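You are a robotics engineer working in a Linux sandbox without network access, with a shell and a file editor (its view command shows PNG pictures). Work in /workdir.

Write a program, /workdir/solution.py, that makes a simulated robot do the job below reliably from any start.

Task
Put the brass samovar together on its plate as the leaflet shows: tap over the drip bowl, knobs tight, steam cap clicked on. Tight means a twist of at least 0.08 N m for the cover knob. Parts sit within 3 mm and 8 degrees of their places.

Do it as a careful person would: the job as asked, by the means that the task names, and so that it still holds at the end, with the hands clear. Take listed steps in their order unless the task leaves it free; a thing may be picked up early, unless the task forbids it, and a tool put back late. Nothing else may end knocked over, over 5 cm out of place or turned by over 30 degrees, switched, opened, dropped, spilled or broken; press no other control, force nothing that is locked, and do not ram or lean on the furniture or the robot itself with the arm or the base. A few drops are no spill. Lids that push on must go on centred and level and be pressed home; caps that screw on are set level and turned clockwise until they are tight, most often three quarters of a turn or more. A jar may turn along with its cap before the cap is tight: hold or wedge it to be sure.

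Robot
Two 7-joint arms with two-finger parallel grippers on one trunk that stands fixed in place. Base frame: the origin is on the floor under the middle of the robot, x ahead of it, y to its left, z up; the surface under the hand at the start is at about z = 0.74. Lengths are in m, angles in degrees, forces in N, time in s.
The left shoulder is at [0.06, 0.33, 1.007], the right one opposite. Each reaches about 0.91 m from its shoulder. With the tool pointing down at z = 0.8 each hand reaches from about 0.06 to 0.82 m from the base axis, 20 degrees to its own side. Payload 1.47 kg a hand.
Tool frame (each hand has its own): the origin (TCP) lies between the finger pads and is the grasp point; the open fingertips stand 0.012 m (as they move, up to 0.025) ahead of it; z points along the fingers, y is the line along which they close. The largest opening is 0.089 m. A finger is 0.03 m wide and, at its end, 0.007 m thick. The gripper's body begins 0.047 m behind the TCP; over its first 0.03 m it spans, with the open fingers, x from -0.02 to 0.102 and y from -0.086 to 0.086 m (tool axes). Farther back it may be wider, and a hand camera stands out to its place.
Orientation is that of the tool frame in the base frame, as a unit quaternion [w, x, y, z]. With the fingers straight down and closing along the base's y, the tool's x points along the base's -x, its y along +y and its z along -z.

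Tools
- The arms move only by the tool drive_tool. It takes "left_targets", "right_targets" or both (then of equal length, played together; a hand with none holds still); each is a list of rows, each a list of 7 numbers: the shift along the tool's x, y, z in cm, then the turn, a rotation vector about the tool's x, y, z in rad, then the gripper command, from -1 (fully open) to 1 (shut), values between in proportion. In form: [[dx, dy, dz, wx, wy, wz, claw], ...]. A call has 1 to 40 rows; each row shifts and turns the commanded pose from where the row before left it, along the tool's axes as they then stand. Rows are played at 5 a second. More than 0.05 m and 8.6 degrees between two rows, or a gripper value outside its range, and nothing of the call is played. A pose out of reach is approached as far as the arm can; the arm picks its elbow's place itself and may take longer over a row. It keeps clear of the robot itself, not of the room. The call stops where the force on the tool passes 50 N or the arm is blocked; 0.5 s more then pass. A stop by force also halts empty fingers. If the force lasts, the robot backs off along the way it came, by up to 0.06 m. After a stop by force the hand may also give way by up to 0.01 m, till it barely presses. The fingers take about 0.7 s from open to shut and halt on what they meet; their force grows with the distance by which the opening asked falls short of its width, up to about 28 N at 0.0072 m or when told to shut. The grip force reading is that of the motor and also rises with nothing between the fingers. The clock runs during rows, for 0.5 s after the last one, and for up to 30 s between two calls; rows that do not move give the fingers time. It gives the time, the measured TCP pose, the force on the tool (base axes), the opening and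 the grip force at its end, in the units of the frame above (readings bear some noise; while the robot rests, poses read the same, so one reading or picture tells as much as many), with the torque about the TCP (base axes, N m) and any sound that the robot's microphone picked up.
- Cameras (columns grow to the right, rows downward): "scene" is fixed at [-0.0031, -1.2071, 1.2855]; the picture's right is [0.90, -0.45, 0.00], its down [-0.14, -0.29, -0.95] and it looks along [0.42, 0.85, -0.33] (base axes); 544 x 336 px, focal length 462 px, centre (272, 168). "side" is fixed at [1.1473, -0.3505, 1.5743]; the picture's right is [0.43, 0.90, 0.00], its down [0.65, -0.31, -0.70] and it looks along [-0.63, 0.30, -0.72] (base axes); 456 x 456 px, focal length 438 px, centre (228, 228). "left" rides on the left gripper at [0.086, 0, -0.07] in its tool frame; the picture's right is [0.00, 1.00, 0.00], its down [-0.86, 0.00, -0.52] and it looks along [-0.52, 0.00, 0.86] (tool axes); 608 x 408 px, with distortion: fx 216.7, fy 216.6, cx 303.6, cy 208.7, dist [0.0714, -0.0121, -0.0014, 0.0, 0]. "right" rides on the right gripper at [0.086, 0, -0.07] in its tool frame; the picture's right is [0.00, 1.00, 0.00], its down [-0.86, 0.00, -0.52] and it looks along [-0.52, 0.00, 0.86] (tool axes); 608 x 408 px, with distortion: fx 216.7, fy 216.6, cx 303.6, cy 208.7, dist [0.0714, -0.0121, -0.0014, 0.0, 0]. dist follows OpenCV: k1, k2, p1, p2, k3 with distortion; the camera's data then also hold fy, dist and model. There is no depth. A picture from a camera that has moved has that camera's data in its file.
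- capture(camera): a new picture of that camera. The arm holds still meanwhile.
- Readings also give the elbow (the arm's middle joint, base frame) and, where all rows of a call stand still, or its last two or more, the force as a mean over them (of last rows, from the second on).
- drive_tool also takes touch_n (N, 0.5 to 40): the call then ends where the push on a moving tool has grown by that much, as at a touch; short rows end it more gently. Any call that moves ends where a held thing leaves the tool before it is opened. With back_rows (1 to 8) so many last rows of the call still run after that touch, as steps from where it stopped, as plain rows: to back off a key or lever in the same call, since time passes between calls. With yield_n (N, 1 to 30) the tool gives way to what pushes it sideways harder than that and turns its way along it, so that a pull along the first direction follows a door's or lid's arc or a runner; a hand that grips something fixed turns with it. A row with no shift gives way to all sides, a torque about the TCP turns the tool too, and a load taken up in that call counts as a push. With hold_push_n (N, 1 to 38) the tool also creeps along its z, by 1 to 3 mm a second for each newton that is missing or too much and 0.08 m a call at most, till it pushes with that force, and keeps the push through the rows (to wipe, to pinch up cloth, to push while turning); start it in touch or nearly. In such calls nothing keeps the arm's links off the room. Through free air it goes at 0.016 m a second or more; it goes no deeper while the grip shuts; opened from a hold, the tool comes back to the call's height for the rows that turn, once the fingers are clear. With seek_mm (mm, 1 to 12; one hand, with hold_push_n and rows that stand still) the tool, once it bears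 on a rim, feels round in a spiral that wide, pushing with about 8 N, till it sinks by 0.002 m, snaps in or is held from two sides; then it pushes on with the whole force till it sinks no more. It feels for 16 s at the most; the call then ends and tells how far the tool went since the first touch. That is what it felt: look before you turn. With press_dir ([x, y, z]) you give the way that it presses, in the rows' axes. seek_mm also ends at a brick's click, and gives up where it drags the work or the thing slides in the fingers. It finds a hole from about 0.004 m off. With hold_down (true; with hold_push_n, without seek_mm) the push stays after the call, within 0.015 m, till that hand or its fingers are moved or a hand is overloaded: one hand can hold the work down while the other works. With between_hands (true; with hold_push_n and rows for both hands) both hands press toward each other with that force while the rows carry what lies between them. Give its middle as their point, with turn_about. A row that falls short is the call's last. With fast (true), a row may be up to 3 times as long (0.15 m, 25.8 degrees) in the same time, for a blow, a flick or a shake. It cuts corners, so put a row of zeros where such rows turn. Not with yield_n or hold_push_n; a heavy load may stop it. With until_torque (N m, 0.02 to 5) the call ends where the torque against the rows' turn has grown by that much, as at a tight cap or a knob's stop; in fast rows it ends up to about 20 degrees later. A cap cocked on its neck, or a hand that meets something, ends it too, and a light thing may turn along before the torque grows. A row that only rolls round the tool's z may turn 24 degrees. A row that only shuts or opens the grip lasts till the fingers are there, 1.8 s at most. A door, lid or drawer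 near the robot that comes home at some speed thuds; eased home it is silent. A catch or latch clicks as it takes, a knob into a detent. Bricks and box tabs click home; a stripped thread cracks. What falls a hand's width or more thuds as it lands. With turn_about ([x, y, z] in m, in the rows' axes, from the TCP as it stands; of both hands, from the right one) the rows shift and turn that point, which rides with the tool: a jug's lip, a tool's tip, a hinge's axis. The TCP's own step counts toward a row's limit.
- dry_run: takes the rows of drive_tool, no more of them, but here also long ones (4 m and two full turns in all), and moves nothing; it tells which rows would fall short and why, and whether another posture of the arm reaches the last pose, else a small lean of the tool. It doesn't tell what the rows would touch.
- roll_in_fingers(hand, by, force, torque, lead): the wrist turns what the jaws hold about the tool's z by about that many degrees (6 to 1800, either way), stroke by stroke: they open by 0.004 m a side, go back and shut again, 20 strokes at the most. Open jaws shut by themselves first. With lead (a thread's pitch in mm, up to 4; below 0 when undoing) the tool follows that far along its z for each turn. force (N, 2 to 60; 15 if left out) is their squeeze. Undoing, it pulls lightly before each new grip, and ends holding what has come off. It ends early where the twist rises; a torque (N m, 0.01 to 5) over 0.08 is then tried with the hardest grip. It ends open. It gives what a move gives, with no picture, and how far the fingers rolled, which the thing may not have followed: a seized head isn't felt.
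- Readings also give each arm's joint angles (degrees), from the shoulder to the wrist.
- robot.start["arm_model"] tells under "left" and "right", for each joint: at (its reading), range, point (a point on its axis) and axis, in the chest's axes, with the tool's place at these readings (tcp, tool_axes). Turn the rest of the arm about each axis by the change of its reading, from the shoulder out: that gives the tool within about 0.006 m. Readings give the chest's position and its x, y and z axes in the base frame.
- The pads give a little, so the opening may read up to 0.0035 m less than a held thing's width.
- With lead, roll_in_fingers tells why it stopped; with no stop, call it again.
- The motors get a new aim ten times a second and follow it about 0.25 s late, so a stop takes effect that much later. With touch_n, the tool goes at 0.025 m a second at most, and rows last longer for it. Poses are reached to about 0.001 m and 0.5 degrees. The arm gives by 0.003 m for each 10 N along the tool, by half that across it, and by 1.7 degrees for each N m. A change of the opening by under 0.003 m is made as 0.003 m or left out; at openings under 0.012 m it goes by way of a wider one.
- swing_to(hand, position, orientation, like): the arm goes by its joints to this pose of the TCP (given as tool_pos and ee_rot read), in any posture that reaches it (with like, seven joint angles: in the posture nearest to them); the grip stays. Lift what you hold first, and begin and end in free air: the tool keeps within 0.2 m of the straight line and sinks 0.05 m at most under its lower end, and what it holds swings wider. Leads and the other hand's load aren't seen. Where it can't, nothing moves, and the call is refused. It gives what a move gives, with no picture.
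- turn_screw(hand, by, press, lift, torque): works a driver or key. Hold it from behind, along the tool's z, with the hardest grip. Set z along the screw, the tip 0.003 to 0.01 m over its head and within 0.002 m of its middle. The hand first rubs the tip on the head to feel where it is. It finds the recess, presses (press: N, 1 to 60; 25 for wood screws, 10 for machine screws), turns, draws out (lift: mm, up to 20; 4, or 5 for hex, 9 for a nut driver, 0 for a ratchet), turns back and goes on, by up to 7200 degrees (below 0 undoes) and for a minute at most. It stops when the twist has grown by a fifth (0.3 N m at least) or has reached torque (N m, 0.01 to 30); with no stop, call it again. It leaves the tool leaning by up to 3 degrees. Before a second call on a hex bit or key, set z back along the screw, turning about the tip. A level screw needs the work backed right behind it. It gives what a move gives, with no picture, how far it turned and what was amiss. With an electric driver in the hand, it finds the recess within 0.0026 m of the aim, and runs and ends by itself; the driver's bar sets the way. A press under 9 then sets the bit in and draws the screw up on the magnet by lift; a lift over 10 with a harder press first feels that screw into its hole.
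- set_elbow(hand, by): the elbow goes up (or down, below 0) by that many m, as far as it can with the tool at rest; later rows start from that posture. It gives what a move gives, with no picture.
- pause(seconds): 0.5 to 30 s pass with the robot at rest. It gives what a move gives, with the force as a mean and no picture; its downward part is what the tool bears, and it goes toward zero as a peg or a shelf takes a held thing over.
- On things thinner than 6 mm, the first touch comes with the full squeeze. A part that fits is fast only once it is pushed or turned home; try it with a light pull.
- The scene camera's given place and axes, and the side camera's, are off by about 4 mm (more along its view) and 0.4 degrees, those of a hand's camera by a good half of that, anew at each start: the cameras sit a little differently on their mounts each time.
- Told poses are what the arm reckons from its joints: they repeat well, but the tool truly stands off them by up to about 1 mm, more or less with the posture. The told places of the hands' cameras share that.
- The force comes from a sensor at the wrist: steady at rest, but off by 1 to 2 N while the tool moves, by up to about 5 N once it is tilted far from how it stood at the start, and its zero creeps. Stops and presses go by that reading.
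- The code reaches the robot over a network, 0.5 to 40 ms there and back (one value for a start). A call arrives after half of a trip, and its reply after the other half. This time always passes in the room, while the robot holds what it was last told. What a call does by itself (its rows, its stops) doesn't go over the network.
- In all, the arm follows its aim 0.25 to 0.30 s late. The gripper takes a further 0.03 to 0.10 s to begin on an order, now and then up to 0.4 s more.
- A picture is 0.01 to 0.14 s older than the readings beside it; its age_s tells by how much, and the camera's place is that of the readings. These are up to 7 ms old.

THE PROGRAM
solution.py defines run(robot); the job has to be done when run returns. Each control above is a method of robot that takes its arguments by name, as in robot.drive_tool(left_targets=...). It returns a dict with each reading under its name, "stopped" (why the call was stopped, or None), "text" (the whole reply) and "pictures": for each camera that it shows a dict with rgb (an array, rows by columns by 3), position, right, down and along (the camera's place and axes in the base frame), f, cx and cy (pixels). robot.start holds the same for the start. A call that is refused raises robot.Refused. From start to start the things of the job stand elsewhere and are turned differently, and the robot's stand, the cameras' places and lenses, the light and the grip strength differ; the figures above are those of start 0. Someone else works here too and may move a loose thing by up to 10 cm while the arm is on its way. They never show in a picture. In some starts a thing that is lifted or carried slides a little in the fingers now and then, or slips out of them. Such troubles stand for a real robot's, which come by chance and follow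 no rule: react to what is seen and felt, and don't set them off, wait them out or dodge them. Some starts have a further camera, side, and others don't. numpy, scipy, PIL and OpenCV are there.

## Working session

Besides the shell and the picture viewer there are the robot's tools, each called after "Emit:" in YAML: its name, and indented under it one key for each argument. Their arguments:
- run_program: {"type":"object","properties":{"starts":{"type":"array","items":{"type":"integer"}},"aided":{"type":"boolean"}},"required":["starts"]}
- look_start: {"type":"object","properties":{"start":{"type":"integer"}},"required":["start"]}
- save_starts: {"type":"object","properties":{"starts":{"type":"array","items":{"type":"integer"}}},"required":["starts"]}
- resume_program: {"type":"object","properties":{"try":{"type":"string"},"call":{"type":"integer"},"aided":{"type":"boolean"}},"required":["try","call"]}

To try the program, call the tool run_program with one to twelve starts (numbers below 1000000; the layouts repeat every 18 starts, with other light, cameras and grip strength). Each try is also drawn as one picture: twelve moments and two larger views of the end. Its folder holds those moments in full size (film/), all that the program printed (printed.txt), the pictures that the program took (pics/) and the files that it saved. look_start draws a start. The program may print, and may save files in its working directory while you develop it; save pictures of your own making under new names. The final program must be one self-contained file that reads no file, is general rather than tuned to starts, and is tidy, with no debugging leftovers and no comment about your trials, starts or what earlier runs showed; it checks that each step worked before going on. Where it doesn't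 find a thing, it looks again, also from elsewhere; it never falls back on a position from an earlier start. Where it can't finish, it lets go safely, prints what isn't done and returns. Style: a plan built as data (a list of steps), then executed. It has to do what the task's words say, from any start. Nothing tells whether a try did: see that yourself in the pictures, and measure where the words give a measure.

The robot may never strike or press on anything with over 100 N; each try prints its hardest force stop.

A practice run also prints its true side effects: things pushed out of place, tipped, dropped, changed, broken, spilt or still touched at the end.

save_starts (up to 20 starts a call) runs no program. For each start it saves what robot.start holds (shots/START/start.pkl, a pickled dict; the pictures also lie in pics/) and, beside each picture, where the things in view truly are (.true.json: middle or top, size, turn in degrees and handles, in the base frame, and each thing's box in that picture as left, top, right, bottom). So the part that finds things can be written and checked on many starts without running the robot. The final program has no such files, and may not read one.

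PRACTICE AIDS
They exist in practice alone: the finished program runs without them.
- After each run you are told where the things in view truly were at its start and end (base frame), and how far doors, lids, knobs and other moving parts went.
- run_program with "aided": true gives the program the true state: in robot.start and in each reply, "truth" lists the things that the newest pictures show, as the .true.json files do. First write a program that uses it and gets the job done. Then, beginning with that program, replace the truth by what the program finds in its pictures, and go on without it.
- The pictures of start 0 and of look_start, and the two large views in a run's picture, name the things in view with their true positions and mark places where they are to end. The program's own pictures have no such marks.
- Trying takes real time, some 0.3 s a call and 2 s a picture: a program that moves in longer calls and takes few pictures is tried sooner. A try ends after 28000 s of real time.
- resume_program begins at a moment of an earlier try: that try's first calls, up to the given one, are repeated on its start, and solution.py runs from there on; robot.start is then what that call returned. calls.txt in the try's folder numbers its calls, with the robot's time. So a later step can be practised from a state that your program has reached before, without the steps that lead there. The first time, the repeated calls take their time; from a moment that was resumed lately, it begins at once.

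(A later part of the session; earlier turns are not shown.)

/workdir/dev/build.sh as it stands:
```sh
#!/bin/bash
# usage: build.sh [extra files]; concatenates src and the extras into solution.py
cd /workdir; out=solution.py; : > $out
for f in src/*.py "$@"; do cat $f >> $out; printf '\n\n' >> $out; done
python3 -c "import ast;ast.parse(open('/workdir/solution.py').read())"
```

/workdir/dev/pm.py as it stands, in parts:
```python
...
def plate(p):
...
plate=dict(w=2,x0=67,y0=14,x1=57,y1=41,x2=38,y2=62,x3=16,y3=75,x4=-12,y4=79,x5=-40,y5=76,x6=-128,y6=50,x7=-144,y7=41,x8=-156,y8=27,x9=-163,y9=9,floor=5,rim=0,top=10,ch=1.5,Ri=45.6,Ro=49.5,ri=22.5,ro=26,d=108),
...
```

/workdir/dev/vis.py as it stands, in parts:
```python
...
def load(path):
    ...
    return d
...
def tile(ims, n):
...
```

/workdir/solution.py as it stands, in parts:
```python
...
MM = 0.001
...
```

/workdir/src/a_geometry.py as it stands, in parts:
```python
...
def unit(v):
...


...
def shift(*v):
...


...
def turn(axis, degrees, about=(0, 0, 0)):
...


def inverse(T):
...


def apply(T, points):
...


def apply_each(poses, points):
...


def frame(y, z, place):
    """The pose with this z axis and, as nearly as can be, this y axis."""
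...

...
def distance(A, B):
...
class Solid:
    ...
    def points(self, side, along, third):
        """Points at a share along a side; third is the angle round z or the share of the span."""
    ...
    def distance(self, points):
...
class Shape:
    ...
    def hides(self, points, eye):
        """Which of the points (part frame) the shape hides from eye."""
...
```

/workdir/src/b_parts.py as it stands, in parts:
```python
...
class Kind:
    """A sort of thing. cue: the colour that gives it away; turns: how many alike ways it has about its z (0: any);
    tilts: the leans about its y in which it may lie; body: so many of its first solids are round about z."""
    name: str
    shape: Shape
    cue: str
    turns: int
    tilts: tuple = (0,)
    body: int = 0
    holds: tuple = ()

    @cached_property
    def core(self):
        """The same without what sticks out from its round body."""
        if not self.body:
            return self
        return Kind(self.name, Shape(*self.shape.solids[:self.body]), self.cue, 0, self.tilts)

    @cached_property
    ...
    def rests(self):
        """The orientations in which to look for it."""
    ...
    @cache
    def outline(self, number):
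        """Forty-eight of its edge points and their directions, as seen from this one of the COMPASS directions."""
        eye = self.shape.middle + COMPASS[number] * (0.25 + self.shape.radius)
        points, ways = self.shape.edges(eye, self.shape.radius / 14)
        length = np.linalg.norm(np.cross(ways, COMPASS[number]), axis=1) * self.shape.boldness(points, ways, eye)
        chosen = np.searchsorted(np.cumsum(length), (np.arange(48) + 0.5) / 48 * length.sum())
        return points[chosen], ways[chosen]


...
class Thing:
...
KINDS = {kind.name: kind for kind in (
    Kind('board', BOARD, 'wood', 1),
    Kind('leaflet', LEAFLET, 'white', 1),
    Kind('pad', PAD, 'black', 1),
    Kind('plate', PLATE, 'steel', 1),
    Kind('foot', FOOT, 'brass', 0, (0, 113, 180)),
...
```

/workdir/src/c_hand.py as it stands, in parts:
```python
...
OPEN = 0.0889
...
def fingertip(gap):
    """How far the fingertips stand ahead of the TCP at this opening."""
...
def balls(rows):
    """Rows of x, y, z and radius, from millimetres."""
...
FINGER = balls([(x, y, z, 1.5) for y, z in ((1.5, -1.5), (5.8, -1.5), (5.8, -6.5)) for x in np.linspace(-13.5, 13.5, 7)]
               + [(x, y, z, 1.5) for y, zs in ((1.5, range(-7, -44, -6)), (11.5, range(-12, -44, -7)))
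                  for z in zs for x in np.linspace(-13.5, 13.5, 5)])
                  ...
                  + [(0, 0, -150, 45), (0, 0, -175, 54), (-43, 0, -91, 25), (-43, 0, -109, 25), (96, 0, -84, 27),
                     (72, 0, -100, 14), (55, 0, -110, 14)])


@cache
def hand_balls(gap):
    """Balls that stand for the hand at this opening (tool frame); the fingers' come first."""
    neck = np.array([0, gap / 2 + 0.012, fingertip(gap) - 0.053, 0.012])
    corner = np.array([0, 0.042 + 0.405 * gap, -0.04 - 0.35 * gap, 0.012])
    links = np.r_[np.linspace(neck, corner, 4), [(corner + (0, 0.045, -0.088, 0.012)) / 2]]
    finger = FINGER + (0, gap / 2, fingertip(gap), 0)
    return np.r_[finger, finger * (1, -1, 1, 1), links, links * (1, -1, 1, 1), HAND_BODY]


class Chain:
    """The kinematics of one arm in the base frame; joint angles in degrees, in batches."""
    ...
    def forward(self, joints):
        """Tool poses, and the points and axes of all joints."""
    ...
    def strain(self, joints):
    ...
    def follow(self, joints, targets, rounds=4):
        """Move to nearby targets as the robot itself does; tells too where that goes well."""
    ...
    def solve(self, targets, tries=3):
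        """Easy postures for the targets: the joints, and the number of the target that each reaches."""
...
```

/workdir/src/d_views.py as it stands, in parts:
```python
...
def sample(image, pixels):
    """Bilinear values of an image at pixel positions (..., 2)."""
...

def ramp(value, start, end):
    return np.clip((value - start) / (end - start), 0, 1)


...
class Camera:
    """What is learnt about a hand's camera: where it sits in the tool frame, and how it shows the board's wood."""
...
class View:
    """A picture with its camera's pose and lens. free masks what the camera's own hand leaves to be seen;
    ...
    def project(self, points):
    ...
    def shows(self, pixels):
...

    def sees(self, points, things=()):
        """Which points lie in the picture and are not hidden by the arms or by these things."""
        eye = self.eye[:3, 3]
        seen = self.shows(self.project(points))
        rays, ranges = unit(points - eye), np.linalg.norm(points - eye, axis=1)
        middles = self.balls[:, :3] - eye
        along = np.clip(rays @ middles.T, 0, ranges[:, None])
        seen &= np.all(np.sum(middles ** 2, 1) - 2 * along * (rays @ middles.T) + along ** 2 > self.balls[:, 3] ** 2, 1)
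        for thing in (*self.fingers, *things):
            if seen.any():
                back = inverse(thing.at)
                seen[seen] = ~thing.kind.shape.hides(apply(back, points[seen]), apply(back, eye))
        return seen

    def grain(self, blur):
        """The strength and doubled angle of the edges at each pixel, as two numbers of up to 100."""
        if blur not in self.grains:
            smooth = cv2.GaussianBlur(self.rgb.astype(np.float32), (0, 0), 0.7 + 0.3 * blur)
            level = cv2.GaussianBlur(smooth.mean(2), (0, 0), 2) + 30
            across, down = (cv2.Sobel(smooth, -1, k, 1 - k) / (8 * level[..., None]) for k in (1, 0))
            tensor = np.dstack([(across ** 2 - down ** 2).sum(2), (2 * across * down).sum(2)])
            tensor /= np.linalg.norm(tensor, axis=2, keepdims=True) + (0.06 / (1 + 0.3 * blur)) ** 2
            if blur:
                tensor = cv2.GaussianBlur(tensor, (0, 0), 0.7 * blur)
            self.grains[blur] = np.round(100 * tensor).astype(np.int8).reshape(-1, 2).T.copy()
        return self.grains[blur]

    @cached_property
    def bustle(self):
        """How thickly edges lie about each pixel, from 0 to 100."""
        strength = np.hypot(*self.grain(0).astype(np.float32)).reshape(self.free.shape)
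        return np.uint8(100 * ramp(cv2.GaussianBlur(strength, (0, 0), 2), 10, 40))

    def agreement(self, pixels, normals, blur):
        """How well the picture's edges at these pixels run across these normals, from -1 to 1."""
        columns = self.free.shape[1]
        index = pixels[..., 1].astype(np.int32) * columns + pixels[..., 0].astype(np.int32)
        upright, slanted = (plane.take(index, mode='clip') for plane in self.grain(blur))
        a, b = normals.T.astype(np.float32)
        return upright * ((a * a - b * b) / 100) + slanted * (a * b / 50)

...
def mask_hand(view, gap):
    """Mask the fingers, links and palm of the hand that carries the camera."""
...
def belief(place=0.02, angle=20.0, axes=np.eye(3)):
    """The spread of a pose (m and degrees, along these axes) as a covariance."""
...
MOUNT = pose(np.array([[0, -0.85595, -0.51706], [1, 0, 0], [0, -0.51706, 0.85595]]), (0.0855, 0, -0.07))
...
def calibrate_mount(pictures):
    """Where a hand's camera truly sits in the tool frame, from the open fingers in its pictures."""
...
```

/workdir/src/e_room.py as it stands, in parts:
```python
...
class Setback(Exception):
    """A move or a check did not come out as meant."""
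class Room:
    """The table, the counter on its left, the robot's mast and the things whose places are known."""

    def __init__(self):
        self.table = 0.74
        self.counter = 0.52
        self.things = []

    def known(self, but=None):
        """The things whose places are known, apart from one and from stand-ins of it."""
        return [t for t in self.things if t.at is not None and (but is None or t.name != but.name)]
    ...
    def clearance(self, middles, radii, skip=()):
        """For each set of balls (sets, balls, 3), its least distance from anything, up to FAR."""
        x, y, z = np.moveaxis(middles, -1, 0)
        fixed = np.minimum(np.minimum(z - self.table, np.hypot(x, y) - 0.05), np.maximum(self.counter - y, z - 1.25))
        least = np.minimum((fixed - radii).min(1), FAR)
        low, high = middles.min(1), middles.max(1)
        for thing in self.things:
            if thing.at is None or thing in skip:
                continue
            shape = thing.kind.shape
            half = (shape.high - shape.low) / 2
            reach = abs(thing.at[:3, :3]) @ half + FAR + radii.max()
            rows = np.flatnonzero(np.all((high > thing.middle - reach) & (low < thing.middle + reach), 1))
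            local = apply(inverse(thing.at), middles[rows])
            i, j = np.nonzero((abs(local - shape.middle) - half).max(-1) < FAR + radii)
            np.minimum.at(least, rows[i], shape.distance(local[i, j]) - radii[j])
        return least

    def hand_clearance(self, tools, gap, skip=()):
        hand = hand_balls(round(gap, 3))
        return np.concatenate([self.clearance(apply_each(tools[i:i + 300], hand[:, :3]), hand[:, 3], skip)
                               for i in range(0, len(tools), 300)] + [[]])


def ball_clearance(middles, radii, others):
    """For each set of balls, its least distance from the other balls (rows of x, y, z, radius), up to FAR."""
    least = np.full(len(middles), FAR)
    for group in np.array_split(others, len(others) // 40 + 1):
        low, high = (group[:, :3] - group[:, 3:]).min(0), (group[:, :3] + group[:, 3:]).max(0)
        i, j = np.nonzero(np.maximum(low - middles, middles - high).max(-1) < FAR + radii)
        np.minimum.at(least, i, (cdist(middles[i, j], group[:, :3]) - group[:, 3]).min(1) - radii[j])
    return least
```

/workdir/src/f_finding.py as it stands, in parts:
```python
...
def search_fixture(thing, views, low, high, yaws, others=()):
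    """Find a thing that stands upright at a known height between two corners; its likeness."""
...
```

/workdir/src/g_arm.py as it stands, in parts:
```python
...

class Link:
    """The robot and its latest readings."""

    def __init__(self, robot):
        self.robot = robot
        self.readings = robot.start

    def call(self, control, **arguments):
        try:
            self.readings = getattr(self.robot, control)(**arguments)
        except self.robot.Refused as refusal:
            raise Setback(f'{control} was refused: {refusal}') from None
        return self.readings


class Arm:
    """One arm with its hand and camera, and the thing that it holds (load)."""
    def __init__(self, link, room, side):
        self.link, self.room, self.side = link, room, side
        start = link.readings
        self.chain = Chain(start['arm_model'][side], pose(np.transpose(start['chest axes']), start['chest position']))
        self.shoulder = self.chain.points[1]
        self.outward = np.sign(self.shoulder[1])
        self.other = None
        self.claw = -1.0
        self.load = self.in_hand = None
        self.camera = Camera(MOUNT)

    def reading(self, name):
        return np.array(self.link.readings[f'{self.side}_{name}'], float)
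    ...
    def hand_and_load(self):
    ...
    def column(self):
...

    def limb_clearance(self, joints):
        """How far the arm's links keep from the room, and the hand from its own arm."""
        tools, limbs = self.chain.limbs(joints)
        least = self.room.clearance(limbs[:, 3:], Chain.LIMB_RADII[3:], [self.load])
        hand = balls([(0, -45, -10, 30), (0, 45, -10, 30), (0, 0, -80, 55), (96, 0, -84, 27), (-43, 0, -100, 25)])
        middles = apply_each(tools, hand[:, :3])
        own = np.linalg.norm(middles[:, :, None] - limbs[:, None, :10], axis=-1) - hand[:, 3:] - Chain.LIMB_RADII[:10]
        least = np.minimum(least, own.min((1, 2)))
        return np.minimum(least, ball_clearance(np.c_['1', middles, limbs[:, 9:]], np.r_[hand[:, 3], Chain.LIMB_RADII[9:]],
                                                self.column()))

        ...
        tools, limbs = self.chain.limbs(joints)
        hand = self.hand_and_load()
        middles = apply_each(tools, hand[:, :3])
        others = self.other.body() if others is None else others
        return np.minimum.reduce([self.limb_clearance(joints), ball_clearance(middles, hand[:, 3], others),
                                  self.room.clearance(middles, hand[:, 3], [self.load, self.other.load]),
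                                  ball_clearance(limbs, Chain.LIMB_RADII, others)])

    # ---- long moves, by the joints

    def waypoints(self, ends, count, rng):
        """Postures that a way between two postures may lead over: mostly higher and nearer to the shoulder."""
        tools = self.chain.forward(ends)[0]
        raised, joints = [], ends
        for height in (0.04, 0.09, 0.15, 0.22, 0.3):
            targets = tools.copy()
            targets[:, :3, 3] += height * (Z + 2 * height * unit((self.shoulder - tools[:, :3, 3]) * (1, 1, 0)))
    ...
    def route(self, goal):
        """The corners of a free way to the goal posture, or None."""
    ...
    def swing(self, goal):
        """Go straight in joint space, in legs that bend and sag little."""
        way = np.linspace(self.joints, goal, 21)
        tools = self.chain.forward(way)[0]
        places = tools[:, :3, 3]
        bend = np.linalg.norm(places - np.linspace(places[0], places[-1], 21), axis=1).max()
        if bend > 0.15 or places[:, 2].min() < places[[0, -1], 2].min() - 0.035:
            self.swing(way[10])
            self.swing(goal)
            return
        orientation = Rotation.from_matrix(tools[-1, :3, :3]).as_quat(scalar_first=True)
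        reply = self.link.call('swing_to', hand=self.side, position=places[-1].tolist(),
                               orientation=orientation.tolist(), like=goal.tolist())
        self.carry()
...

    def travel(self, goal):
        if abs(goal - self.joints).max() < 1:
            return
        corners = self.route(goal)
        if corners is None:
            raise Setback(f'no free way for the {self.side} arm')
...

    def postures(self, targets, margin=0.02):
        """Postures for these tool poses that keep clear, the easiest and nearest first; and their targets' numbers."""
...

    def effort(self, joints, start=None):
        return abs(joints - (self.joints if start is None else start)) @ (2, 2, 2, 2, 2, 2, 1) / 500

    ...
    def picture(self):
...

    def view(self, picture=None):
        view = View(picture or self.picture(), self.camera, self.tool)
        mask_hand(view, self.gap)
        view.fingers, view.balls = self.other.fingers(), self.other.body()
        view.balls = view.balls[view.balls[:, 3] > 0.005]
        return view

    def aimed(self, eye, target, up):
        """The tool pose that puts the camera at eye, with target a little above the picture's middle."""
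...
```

```bash
cd /workdir; python3 - <<'E'
p='src/b_parts.py'; s=open(p).read()
s=s.replace("    body: int = 0\n    holds: tuple = ()\n","    body: int = 0\n")
s=s.replace('''    @cache
    def outline(''','''    @cached_property
    def symmetries(self):
        return np.array([turn(Z, angle) for angle in range(0, 360, 360 // (self.turns or 24))])

    @cache
    def outline(''')
open(p,'w').write(s)

p='src/d_views.py'; s=open(p).read()
a=s.index('    def sees(self'); b=s.index('    def grain(self')
s=s[:a]+'''    def sees(self, points, things=()):
        """Which points lie in the picture and are not hidden by the arms or by these things."""
        seen = self.shows(self.project(points))
        seen[seen] = in_sight(self.eye[:3, 3], points[seen], (*self.fingers, *things), self.balls)
        return seen

'''+s[b:]
s=s.replace('''def ramp(''','''def in_sight(eye, points, things, balls):
    """Which points neither these things nor these balls (rows of x, y, z, radius) hide from eye."""
    rays, ranges = unit(points - eye), np.linalg.norm(points - eye, axis=1)
    middles = balls[:, :3] - eye
    along = np.clip(rays @ middles.T, 0, ranges[:, None])
    seen = np.all(np.sum(middles ** 2, 1) - 2 * along * (rays @ middles.T) + along ** 2 > balls[:, 3] ** 2, 1)
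    for thing in things:
        along = np.clip(rays @ (thing.middle - eye), 0, ranges)
        near = seen & (np.linalg.norm(eye + rays * along[:, None] - thing.middle, axis=1) < thing.kind.shape.radius)
        if near.any():
            back = inverse(thing.at)
            seen[near] = ~thing.kind.shape.hides(apply(back, points[near]), apply(back, eye))
    return seen


def ramp(''')
open(p,'w').write(s)

p='src/e_room.py'; s=open(p).read()
s=s.replace('''        self.table = 0.74
''','''        self.table = 0.74
        self.clutter = 0.16
''').replace('''    """The table, the counter on its left, the robot's mast and the things whose places are known."""''','''    """The table, the counter on its left, the robot's mast and the things whose places are known.
    clutter is how high things that are not yet known may stand."""''')
s=s.replace("np.minimum(z - self.table, np","np.minimum(z - self.table - self.clutter, np")
a=s.index('    def hand_clearance'); b=s.index('def ball_clearance')
s=s[:a]+'''    def hand_room(self, tools, gap, skip=()):
        """The hand's clearance at these poses; its fingers may come nearer to things than the rest of it."""
        hand, fingers = hand_balls(round(gap, 3)), 2 * len(FINGER)
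        least = np.zeros(len(tools))
        for first in range(0, len(tools), 300):
            middles = apply_each(tools[first:first + 300], hand[:, :3])
            least[first:first + 300] = np.minimum(self.clearance(middles[:, :fingers], hand[:fingers, 3], skip),
                                                  self.clearance(middles[:, fingers:], hand[fingers:, 3], skip) / 3)
        return least


'''+s[b:]
open(p,'w').write(s)

p='src/g_arm.py'; s=open(p).read()
s=s.replace('''    def view(self, picture=None):
        view = View(picture or self.picture(), self.camera, self.tool)
        mask_hand(view, self.gap)
        view.fingers, view.balls = self.other.fingers(), self.other.body()
        view.balls = view.balls[view.balls[:, 3] > 0.005]
        return view
''','''    def bulk(self):
        """Its balls without those of the fingers and the load."""
        body = self.body()
        return body[body[:, 3] > 0.005]

    def view(self, picture=None):
        view = View(picture or self.picture(), self.camera, self.tool)
        mask_hand(view, self.gap)
        view.fingers, view.balls = self.other.fingers(), self.other.bulk()
        return view
''')
s+='''
    def look_at(self, points, reach, elevations, unlike=(), through=()):
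        """A view of these points from about this far, from another side than the views in unlike; None if there is none."""
        middle = points.mean(0)
        things = [t for t in self.room.known() if t not in through] + self.other.fingers()
        bulk, targets, costs = self.other.bulk(), [], []
        for elevation, azimuth in product(elevations, range(0, 360, 20)):
            way = apply(turn(Z, azimuth) @ turn(Y, -elevation), X)
            shown = in_sight(middle + reach * way, points, things, bulk).mean()
            alike = max([abs(way @ unit(view.eye[:3, 3] - middle)) for view in unlike], default=0)
            if shown > 0.25:
                for roll, farther in product(range(0, 360, 45), (1, 1.35)):
                    targets.append(self.aimed(middle + farther * reach * way, middle, apply(turn(way, roll), Z)))
                    costs.append(10 * (1 - shown) + 6 * alike ** 2 + 5 * (farther - 1) + abs(elevation - elevations[0]) / 20)
        if not targets:
            return None
        joints, which = self.chain.solve(np.array(targets), 2)
        return self.view() if self.reach_any(joints, np.array(costs)[which]) is not None else None
'''
a=s.index('    def postures(self'); b=s.index('    def effort(self')
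s=s[:a]+'''    def reach_any(self, joints, costs, margin=0.02):
        """Travel to the cheapest of these postures that keeps clear and has a free way to it; its number, or None."""
        order = np.argsort(costs + self.chain.strain(joints) + self.effort(joints))
        tries = 4
        for batch in np.array_split(order, len(order) // 60 + 1):
            for number in batch[self.clearance(joints[batch]) > margin] if len(batch) else ():
                corners = self.route(joints[number])
                if corners is not None:
                    for corner in corners:
                        self.swing(corner)
                    return number
                tries -= 1
                if not tries:
                    return None
        return None

'''+s[b:]
a=s.index('    def travel(self'); b=s.index('    def reach_any(self')
s=s[:a]+s[b:]
s=s.replace('''        way = np.linspace(self.joints, goal, 21)
''','''        if abs(goal - self.joints).max() < 1:
            return
        way = np.linspace(self.joints, goal, 21)
''')
s=s.replace('''    def effort(self, joints, start=None):
        return abs(joints - (self.joints if start is None else start)) @ (2, 2, 2, 2, 2, 2, 1) / 500''','''    def effort(self, joints):
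        return abs(joints - self.joints) @ JOINT_EFFORT''')
s=s.replace("class Link:","JOINT_EFFORT = np.array([2, 2, 2, 2, 2, 2, 1]) / 400\n\n\nclass Link:")
s=s.replace('''        self.camera = Camera(MOUNT)
''','''        self.camera = Camera(MOUNT)
        self.rest = self.joints
''')
open(p,'w').write(s)
E
cat > src/h_holds.py <<'E'
# ---------------------------------------------------------------- ways to take hold of a part

@dataclass(eq=False)
class Hold:
    """The pads on two sides of a centre in the part, closing along across (millimetres and degrees).
    depths: from the fingertips back to the centre; offsets: from the pads' middle line to the centre;
    leans: of the tool about across, 0 being from above; azimuths: turns of all this about the part's z."""
    centre: tuple
    width: float
    depths: tuple
    leans: range = range(-90, 91, 15)
    offsets: tuple = (0,)
    azimuths: range = (0,)
    across: tuple = (0, 1, 0)
    play: float = 5
    cost: float = 0

    @property
    def gap(self):
        return min((self.width + 2 * self.play) * MM, OPEN)

    @cache
    def grips(self, kind):
        """The tool poses (part frame) that leave the part room between the open fingers, and their costs."""
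        tools, costs = [], []
        sides = (1, -1) if kind.turns == 1 else (1,)
        for azimuth, lean, side, depth, offset in product(self.azimuths, self.leans, sides, self.depths, self.offsets):
            pads = frame(side * np.array(self.across), apply(turn(self.across, lean), -Z), np.array(self.centre) * MM)
            tools.append(turn(Z, azimuth) @ pads @ shift(-offset * MM, 0, depth * MM - fingertip(self.width * MM)))
            costs.append(self.cost + (lean / 70) ** 2 + abs(depth - self.depths[0]) / 6 + (offset / 10) ** 2)
        tools, hand = np.array(tools), hand_balls(round(self.gap, 3))
        clear = (kind.shape.distance(apply_each(tools, hand[:, :3])) - hand[:, 3]).min(1) > 0.0008
        return tools[clear], np.array(costs)[clear]


ANY_LEAN = range(-180, 180, 15)
HALF_ROUND = range(0, 180, 15)
HOLDS = {
    'foot': [Hold((0, 0, 49), 54, (12,), play=7)],
    'bowl': [Hold((0, 0, 27), 72, (10, 6), play=7)],
    'tank': [Hold((0, 57.4, 125), 5, (28, 17), range(-10, 11, 10), azimuths=range(0, 360, 15), play=7)],
    'handle': [Hold((20.7, 0, 26.6), 50, (8, 5), ANY_LEAN, (0, -6, 6, -10, 10))],
    'lever': [Hold((0, 0, 37), 5.4, (10, 5), offsets=(0, -8, 8), across=(1, 0, 0))],
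    'tube': [Hold((0, 0, height), 40, (12,), cost=cost) for height, cost in ((118, 0), (130, 1))],
    'cover': [Hold((0, 0, 18), 49.4, (5.5, 3, 0), range(-30, 31, 10), (0, -8, 8), HALF_ROUND)],
    'cap': [Hold((0, 0, 10), 17, (6, 3), offsets=(0, -5, 5, -9, 9), play=4)],
    'knob': [Hold((0, 0, 21), 21, (8, 5, 2), offsets=(0, -5, 5, -9, 9), play=4)],
    'crown': [Hold((0, 0, 29.5), 60, (9, 5), play=6)],
    'pot': [Hold((0, 0, 63.5), 51.2, (4, 1), range(-30, 31, 10), (0, -8, 8), HALF_ROUND),
            Hold((0, 0, 34), 82.6, (8,), range(-75, 76, 15), azimuths=(-30, -15, 0, 15, 30), across=(1, 0, 0), cost=2)],
    'lid': [Hold((0, 0, 25), 14.6, (7, 4), offsets=(0, -7, 7)), Hold((0, 0, 8.5), 48, (5, 2), cost=2)]}

BACK = 0.05


@dataclass
class Stations:
    """Places where one arm can take or leave a part: for each the grip's number, the part's pose, the postures
    drawn back from the part and lifted with it, and a cost."""
    grip: np.ndarray
    at: np.ndarray
    back: np.ndarray
    lifted: np.ndarray
    cost: np.ndarray


def roomy_grips(room, thing, at, grips, hold, lift):
    """The grips that leave room to come in open, to close and to lift: numbers, part poses, clearances."""
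    ats = at @ thing.kind.symmetries
    numbers, ats = np.repeat(np.arange(len(grips)), len(ats)), np.tile(ats, (len(grips), 1, 1))
    least = np.full(len(ats), 0.005)
    closed = [(hold.width * MM, 0, height) for height in np.linspace(0, lift, 4)]
    for gap, back, height in closed + [(hold.gap, back, 0) for back in (0, 0.012, 0.03, BACK)]:
        tools = shift(Z * height) @ ats @ grips[numbers] @ shift(0, 0, -back)
        least = np.minimum(least, room.hand_room(tools, gap, [thing]))
        numbers, ats, least = (values[least > 0.0009] for values in (numbers, ats, least))
    return numbers, ats, least


def stations(arm, thing, grips, roomy, lift):
    """Those of the roomy grips at which this arm keeps clear and moves well, while the other one rests."""
    numbers, ats, least = roomy
    tools = ats @ grips[numbers]
    near = np.flatnonzero(np.linalg.norm(tools[:, :3, 3] - 0.2 * tools[:, :3, 2] - arm.shoulder, axis=1) < 0.8)
    if not len(near):
        return Stations(*[near] * 5)
    joints, which = arm.chain.solve(tools[near], 3)
    which = near[which]
    back, good = arm.chain.follow(joints, tools[which] @ shift(0, 0, -BACK))
    lifted, liftable = arm.chain.follow(joints, shift(Z * lift) @ tools[which])
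    good &= liftable & (np.maximum(abs(back - joints), abs(lifted - joints)).max(1, initial=0) < 35)
    resting = arm.other.body(arm.other.rest)
    for postures in (joints, back):
        good[good] = arm.limb_clearance(postures[good], resting, [thing]) > 0.015
    which = which[good]
    return Stations(numbers[which], ats[which], back[good], lifted[good],
                    arm.chain.strain(joints[good]) + 0.003 / least[which])


@dataclass
class Transfer:
    """How one arm takes a part so that it can leave it as wanted."""
    cost: float
    arm: Arm
    hold: Hold
    grip: np.ndarray
    at: np.ndarray
    back: np.ndarray


def transfers(arms, thing, goal, lift):
    """Ways to take a thing from where it lies to the goal pose, the cheapest first."""
    found = []
    for hold in HOLDS[thing.kind.name]:
        grips, costs = hold.grips(thing.kind)
        leaving = roomy_grips(arms[0].room, thing, goal, grips, hold, lift)
        usable = np.unique(leaving[0])
        numbers, ats, least = roomy_grips(arms[0].room, thing, thing.at, grips[usable], hold, 0.04)
        taking = usable[numbers], ats, least
        for arm in arms:
            takes = stations(arm, thing, grips, taking, 0.04)
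            leaves = stations(arm, thing, grips, [values[np.isin(leaving[0], takes.grip)] for values in leaving], lift)
            for number in np.unique(leaves.grip):
                i, j = np.flatnonzero(takes.grip == number), np.flatnonzero(leaves.grip == number)
                onward = cdist(takes.lifted[i], leaves.lifted[j], 'cityblock', w=JOINT_EFFORT) + leaves.cost[j]
                total = costs[number] + takes.cost[i] + onward.min(1) + arm.effort(takes.back[i]) / 2
                found += [Transfer(total[k], arm, hold, grips[number], takes.at[i[k]], takes.back[i[k]])
                          for k in np.argsort(total)[:3]]
    return sorted(found, key=lambda transfer: transfer.cost)
E
python3 - <<'E'
p='/workdir/src/g_arm.py'; s=open(p).read()
a=s.index('    def limb_clearance'); b=s.index('    # ---- long moves')
s=s[:a]+'''    def limb_clearance(self, joints, others, skip=()):
        """How far the arm's links keep from the room, and they and the hand's bulk from the robot itself."""
        tools, limbs = self.chain.limbs(joints)
        hand = apply_each(tools, HAND_BULK[:, :3])
        own = np.linalg.norm(hand[:, :, None] - limbs[:, None, :10], axis=-1) - HAND_BULK[:, 3:] - Chain.LIMB_RADII[:10]
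        middles, radii = np.concatenate([limbs, hand], 1), np.r_[Chain.LIMB_RADII, HAND_BULK[:, 3]]
        return np.minimum.reduce([self.room.clearance(limbs[:, 3:], radii[3:13], [self.load, *skip]), own.min((1, 2)),
                                  ball_clearance(middles[:, 9:], radii[9:], self.column()),
                                  ball_clearance(limbs, radii[:13], others)])

    def clearance(self, joints):
        """The least distance of the whole arm and its load from the room, itself and the other arm."""
        hand, others = self.hand_and_load(), self.other.body()
        middles = apply_each(self.chain.forward(joints)[0], hand[:, :3])
        return np.minimum.reduce([self.limb_clearance(joints, others), ball_clearance(middles, hand[:, 3], others),
                                  self.room.clearance(middles, hand[:, 3], [self.load, self.other.load])])

'''+s[b:]
open(p,'w').write(s)
p='/workdir/src/c_hand.py'; s=open(p).read()
s=s.replace('''

@cache
def hand_balls''','''HAND_BULK = balls([(0, -45, -10, 30), (0, 45, -10, 30), (0, 0, -80, 55), (96, 0, -84, 27), (-43, 0, -100, 25)])


@cache
def hand_balls''').replace("(55, 0, -110, 14)])\n\n","(55, 0, -110, 14)])\n")
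open(p,'w').write(s)
E
cat > src/i_survey.py <<'E'
# ---------------------------------------------------------------- knowing where things are

# The parts in the order in which they are looked for: the big ones first.
LOOSE = ('tank', 'pot', 'tube', 'cover', 'foot', 'bowl', 'crown', 'lid', 'handle', 'handle', 'lever', 'knob', 'knob', 'cap')

# Where the cameras go for the survey, from the board's middle: eye x, target x, y to the arm's side, height.
SURVEY = ((-0.13, -0.09, 0.37, 0.3), (-0.13, -0.09, 0.12, 0.3), (-0.02, 0.07, 0.12, 0.3), (0.04, 0.22, 0.12, 0.34),
          (0.04, 0.22, 0.37, 0.34), (-0.02, 0.07, 0.37, 0.3))


class Bench:
    """Both arms, the room, and the means to find things in it."""

    def __init__(self, robot):
        self.link, self.room = Link(robot), Room()
        self.arms = left, right = [Arm(self.link, self.room, side) for side in ('left', 'right')]
        left.other, right.other = right, left
        self.board, self.leaflet, self.plate = (Thing(name, KINDS[name]) for name in ('board', 'leaflet', 'plate'))
        self.loose = [Thing(f'{name} {LOOSE[:k].count(name) + 1}', KINDS[name]) for k, name in enumerate(LOOSE)]
        self.room.things = [self.board, self.leaflet, self.plate, *self.loose]

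    def point(self, arm, eye, target):
        """Bring the arm's camera to eye, looking at target; whether that could be done."""
        rolls = np.array([0, 10, -10, 25, -25, 50, -50])
        joints, which = arm.chain.solve(np.array([arm.aimed(eye, target, apply(turn(Z, roll), X)) for roll in rolls]), 10)
        return arm.reach_any(joints, abs(rolls[which]) / 10) is not None

    def park(self, arm):
        if arm.reach_any(arm.rest[None], np.zeros(1), 0.01) is None:
            raise Setback(f'no free way for the {arm.side} arm to its rest')

    def set_up(self):
        """Raise the arms, calibrate their cameras, and find the plate, the board and the leaflet."""
        views = []
        for arm in self.arms[::-1]:
            pictures = [self.link.robot.start['pictures'][arm.side]]
            if self.point(arm, (0.36, 0.3 * arm.outward, 1.2), (0.55, 0.2 * arm.outward, 0.75)):
                pictures.append(arm.picture())
            arm.camera.mount = calibrate_mount(pictures)
            views += [arm.view(picture) for picture in pictures[1:]]
        top = self.room.table + 0.012
        if search_fixture(self.plate, views, (0.38, -0.2, top), (0.76, 0.24), (-8, 0, 8)) < 0.35:
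            raise Setback('the plate was not found')
        self.board.at = self.plate.at @ shift(-0.05, 0, 0)
        fit({self.board: belief((0.005, 0.005, 0.0003), (0.02, 0.02, 1))}, views, (), (8, 5, 3, 2))
        middle = self.board.at[:3, 3]
        self.room.counter = middle[1] + 0.6
        for view in views:
            wood = apply(self.board.at, np.array(list(product(np.linspace(-0.16, 0.16, 12), np.linspace(-0.4, 0.4, 30), [0]))))
            view.camera.wood = np.median(sample(view.rgb, view.project(wood[view.sees(wood)])), 0)
        search_fixture(self.leaflet, views, middle + (0.24, -0.35, -0.012), middle + (0.42, -0.16, 0), range(-15, 16, 5))
        return views

    def sweep(self):
        """Views of the whole work place; the arms end at rest."""
        views, middle = [], self.board.at[:3, 3]
        for arm in self.arms[::-1]:
            for eye, target, side, height in SURVEY:
                y = side * arm.outward
                if self.point(arm, middle + (eye, y, height), middle + (target, y, 0)):
                    views.append(arm.view())
            if self.point(arm, (0.3, 0.38 * arm.outward, 1.25), middle + (0.05, 0.1 * arm.outward, 0)):
                arm.rest = arm.joints
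                views.append(arm.view())
        return views

    def bounds(self):
        return self.board.at[:3, 3] + (-0.2, -0.56, -0.012), self.board.at[:3, 3] + (0.42, 0.57, 0)
E
cat > dev/e6.py <<'E'
import pickle,time
def run(robot):
    B=Bench(robot); t0=time.time()
    V=B.set_up(); V+=B.sweep(); B.room.clutter=0
    tr=robot.capture(camera='scene').get('truth')
    pickle.dump((V if 0 else [dict(v.__dict__,camera=v.camera.__dict__,fingers=[f.at for f in v.fingers],grains={},tints={},hand=[a.side for a in B.arms if a.camera is v.camera][0]) for v in V],[t.at for t in B.room.things],[a.rest for a in B.arms],{k:v for k,v in B.link.readings.items() if k!='pictures'}),open('survey.pkl','wb'))
    print('clock',B.link.readings['clock'],time.time()-t0)
E
dev/build.sh dev/e6.py
```

```text
(no output)
```

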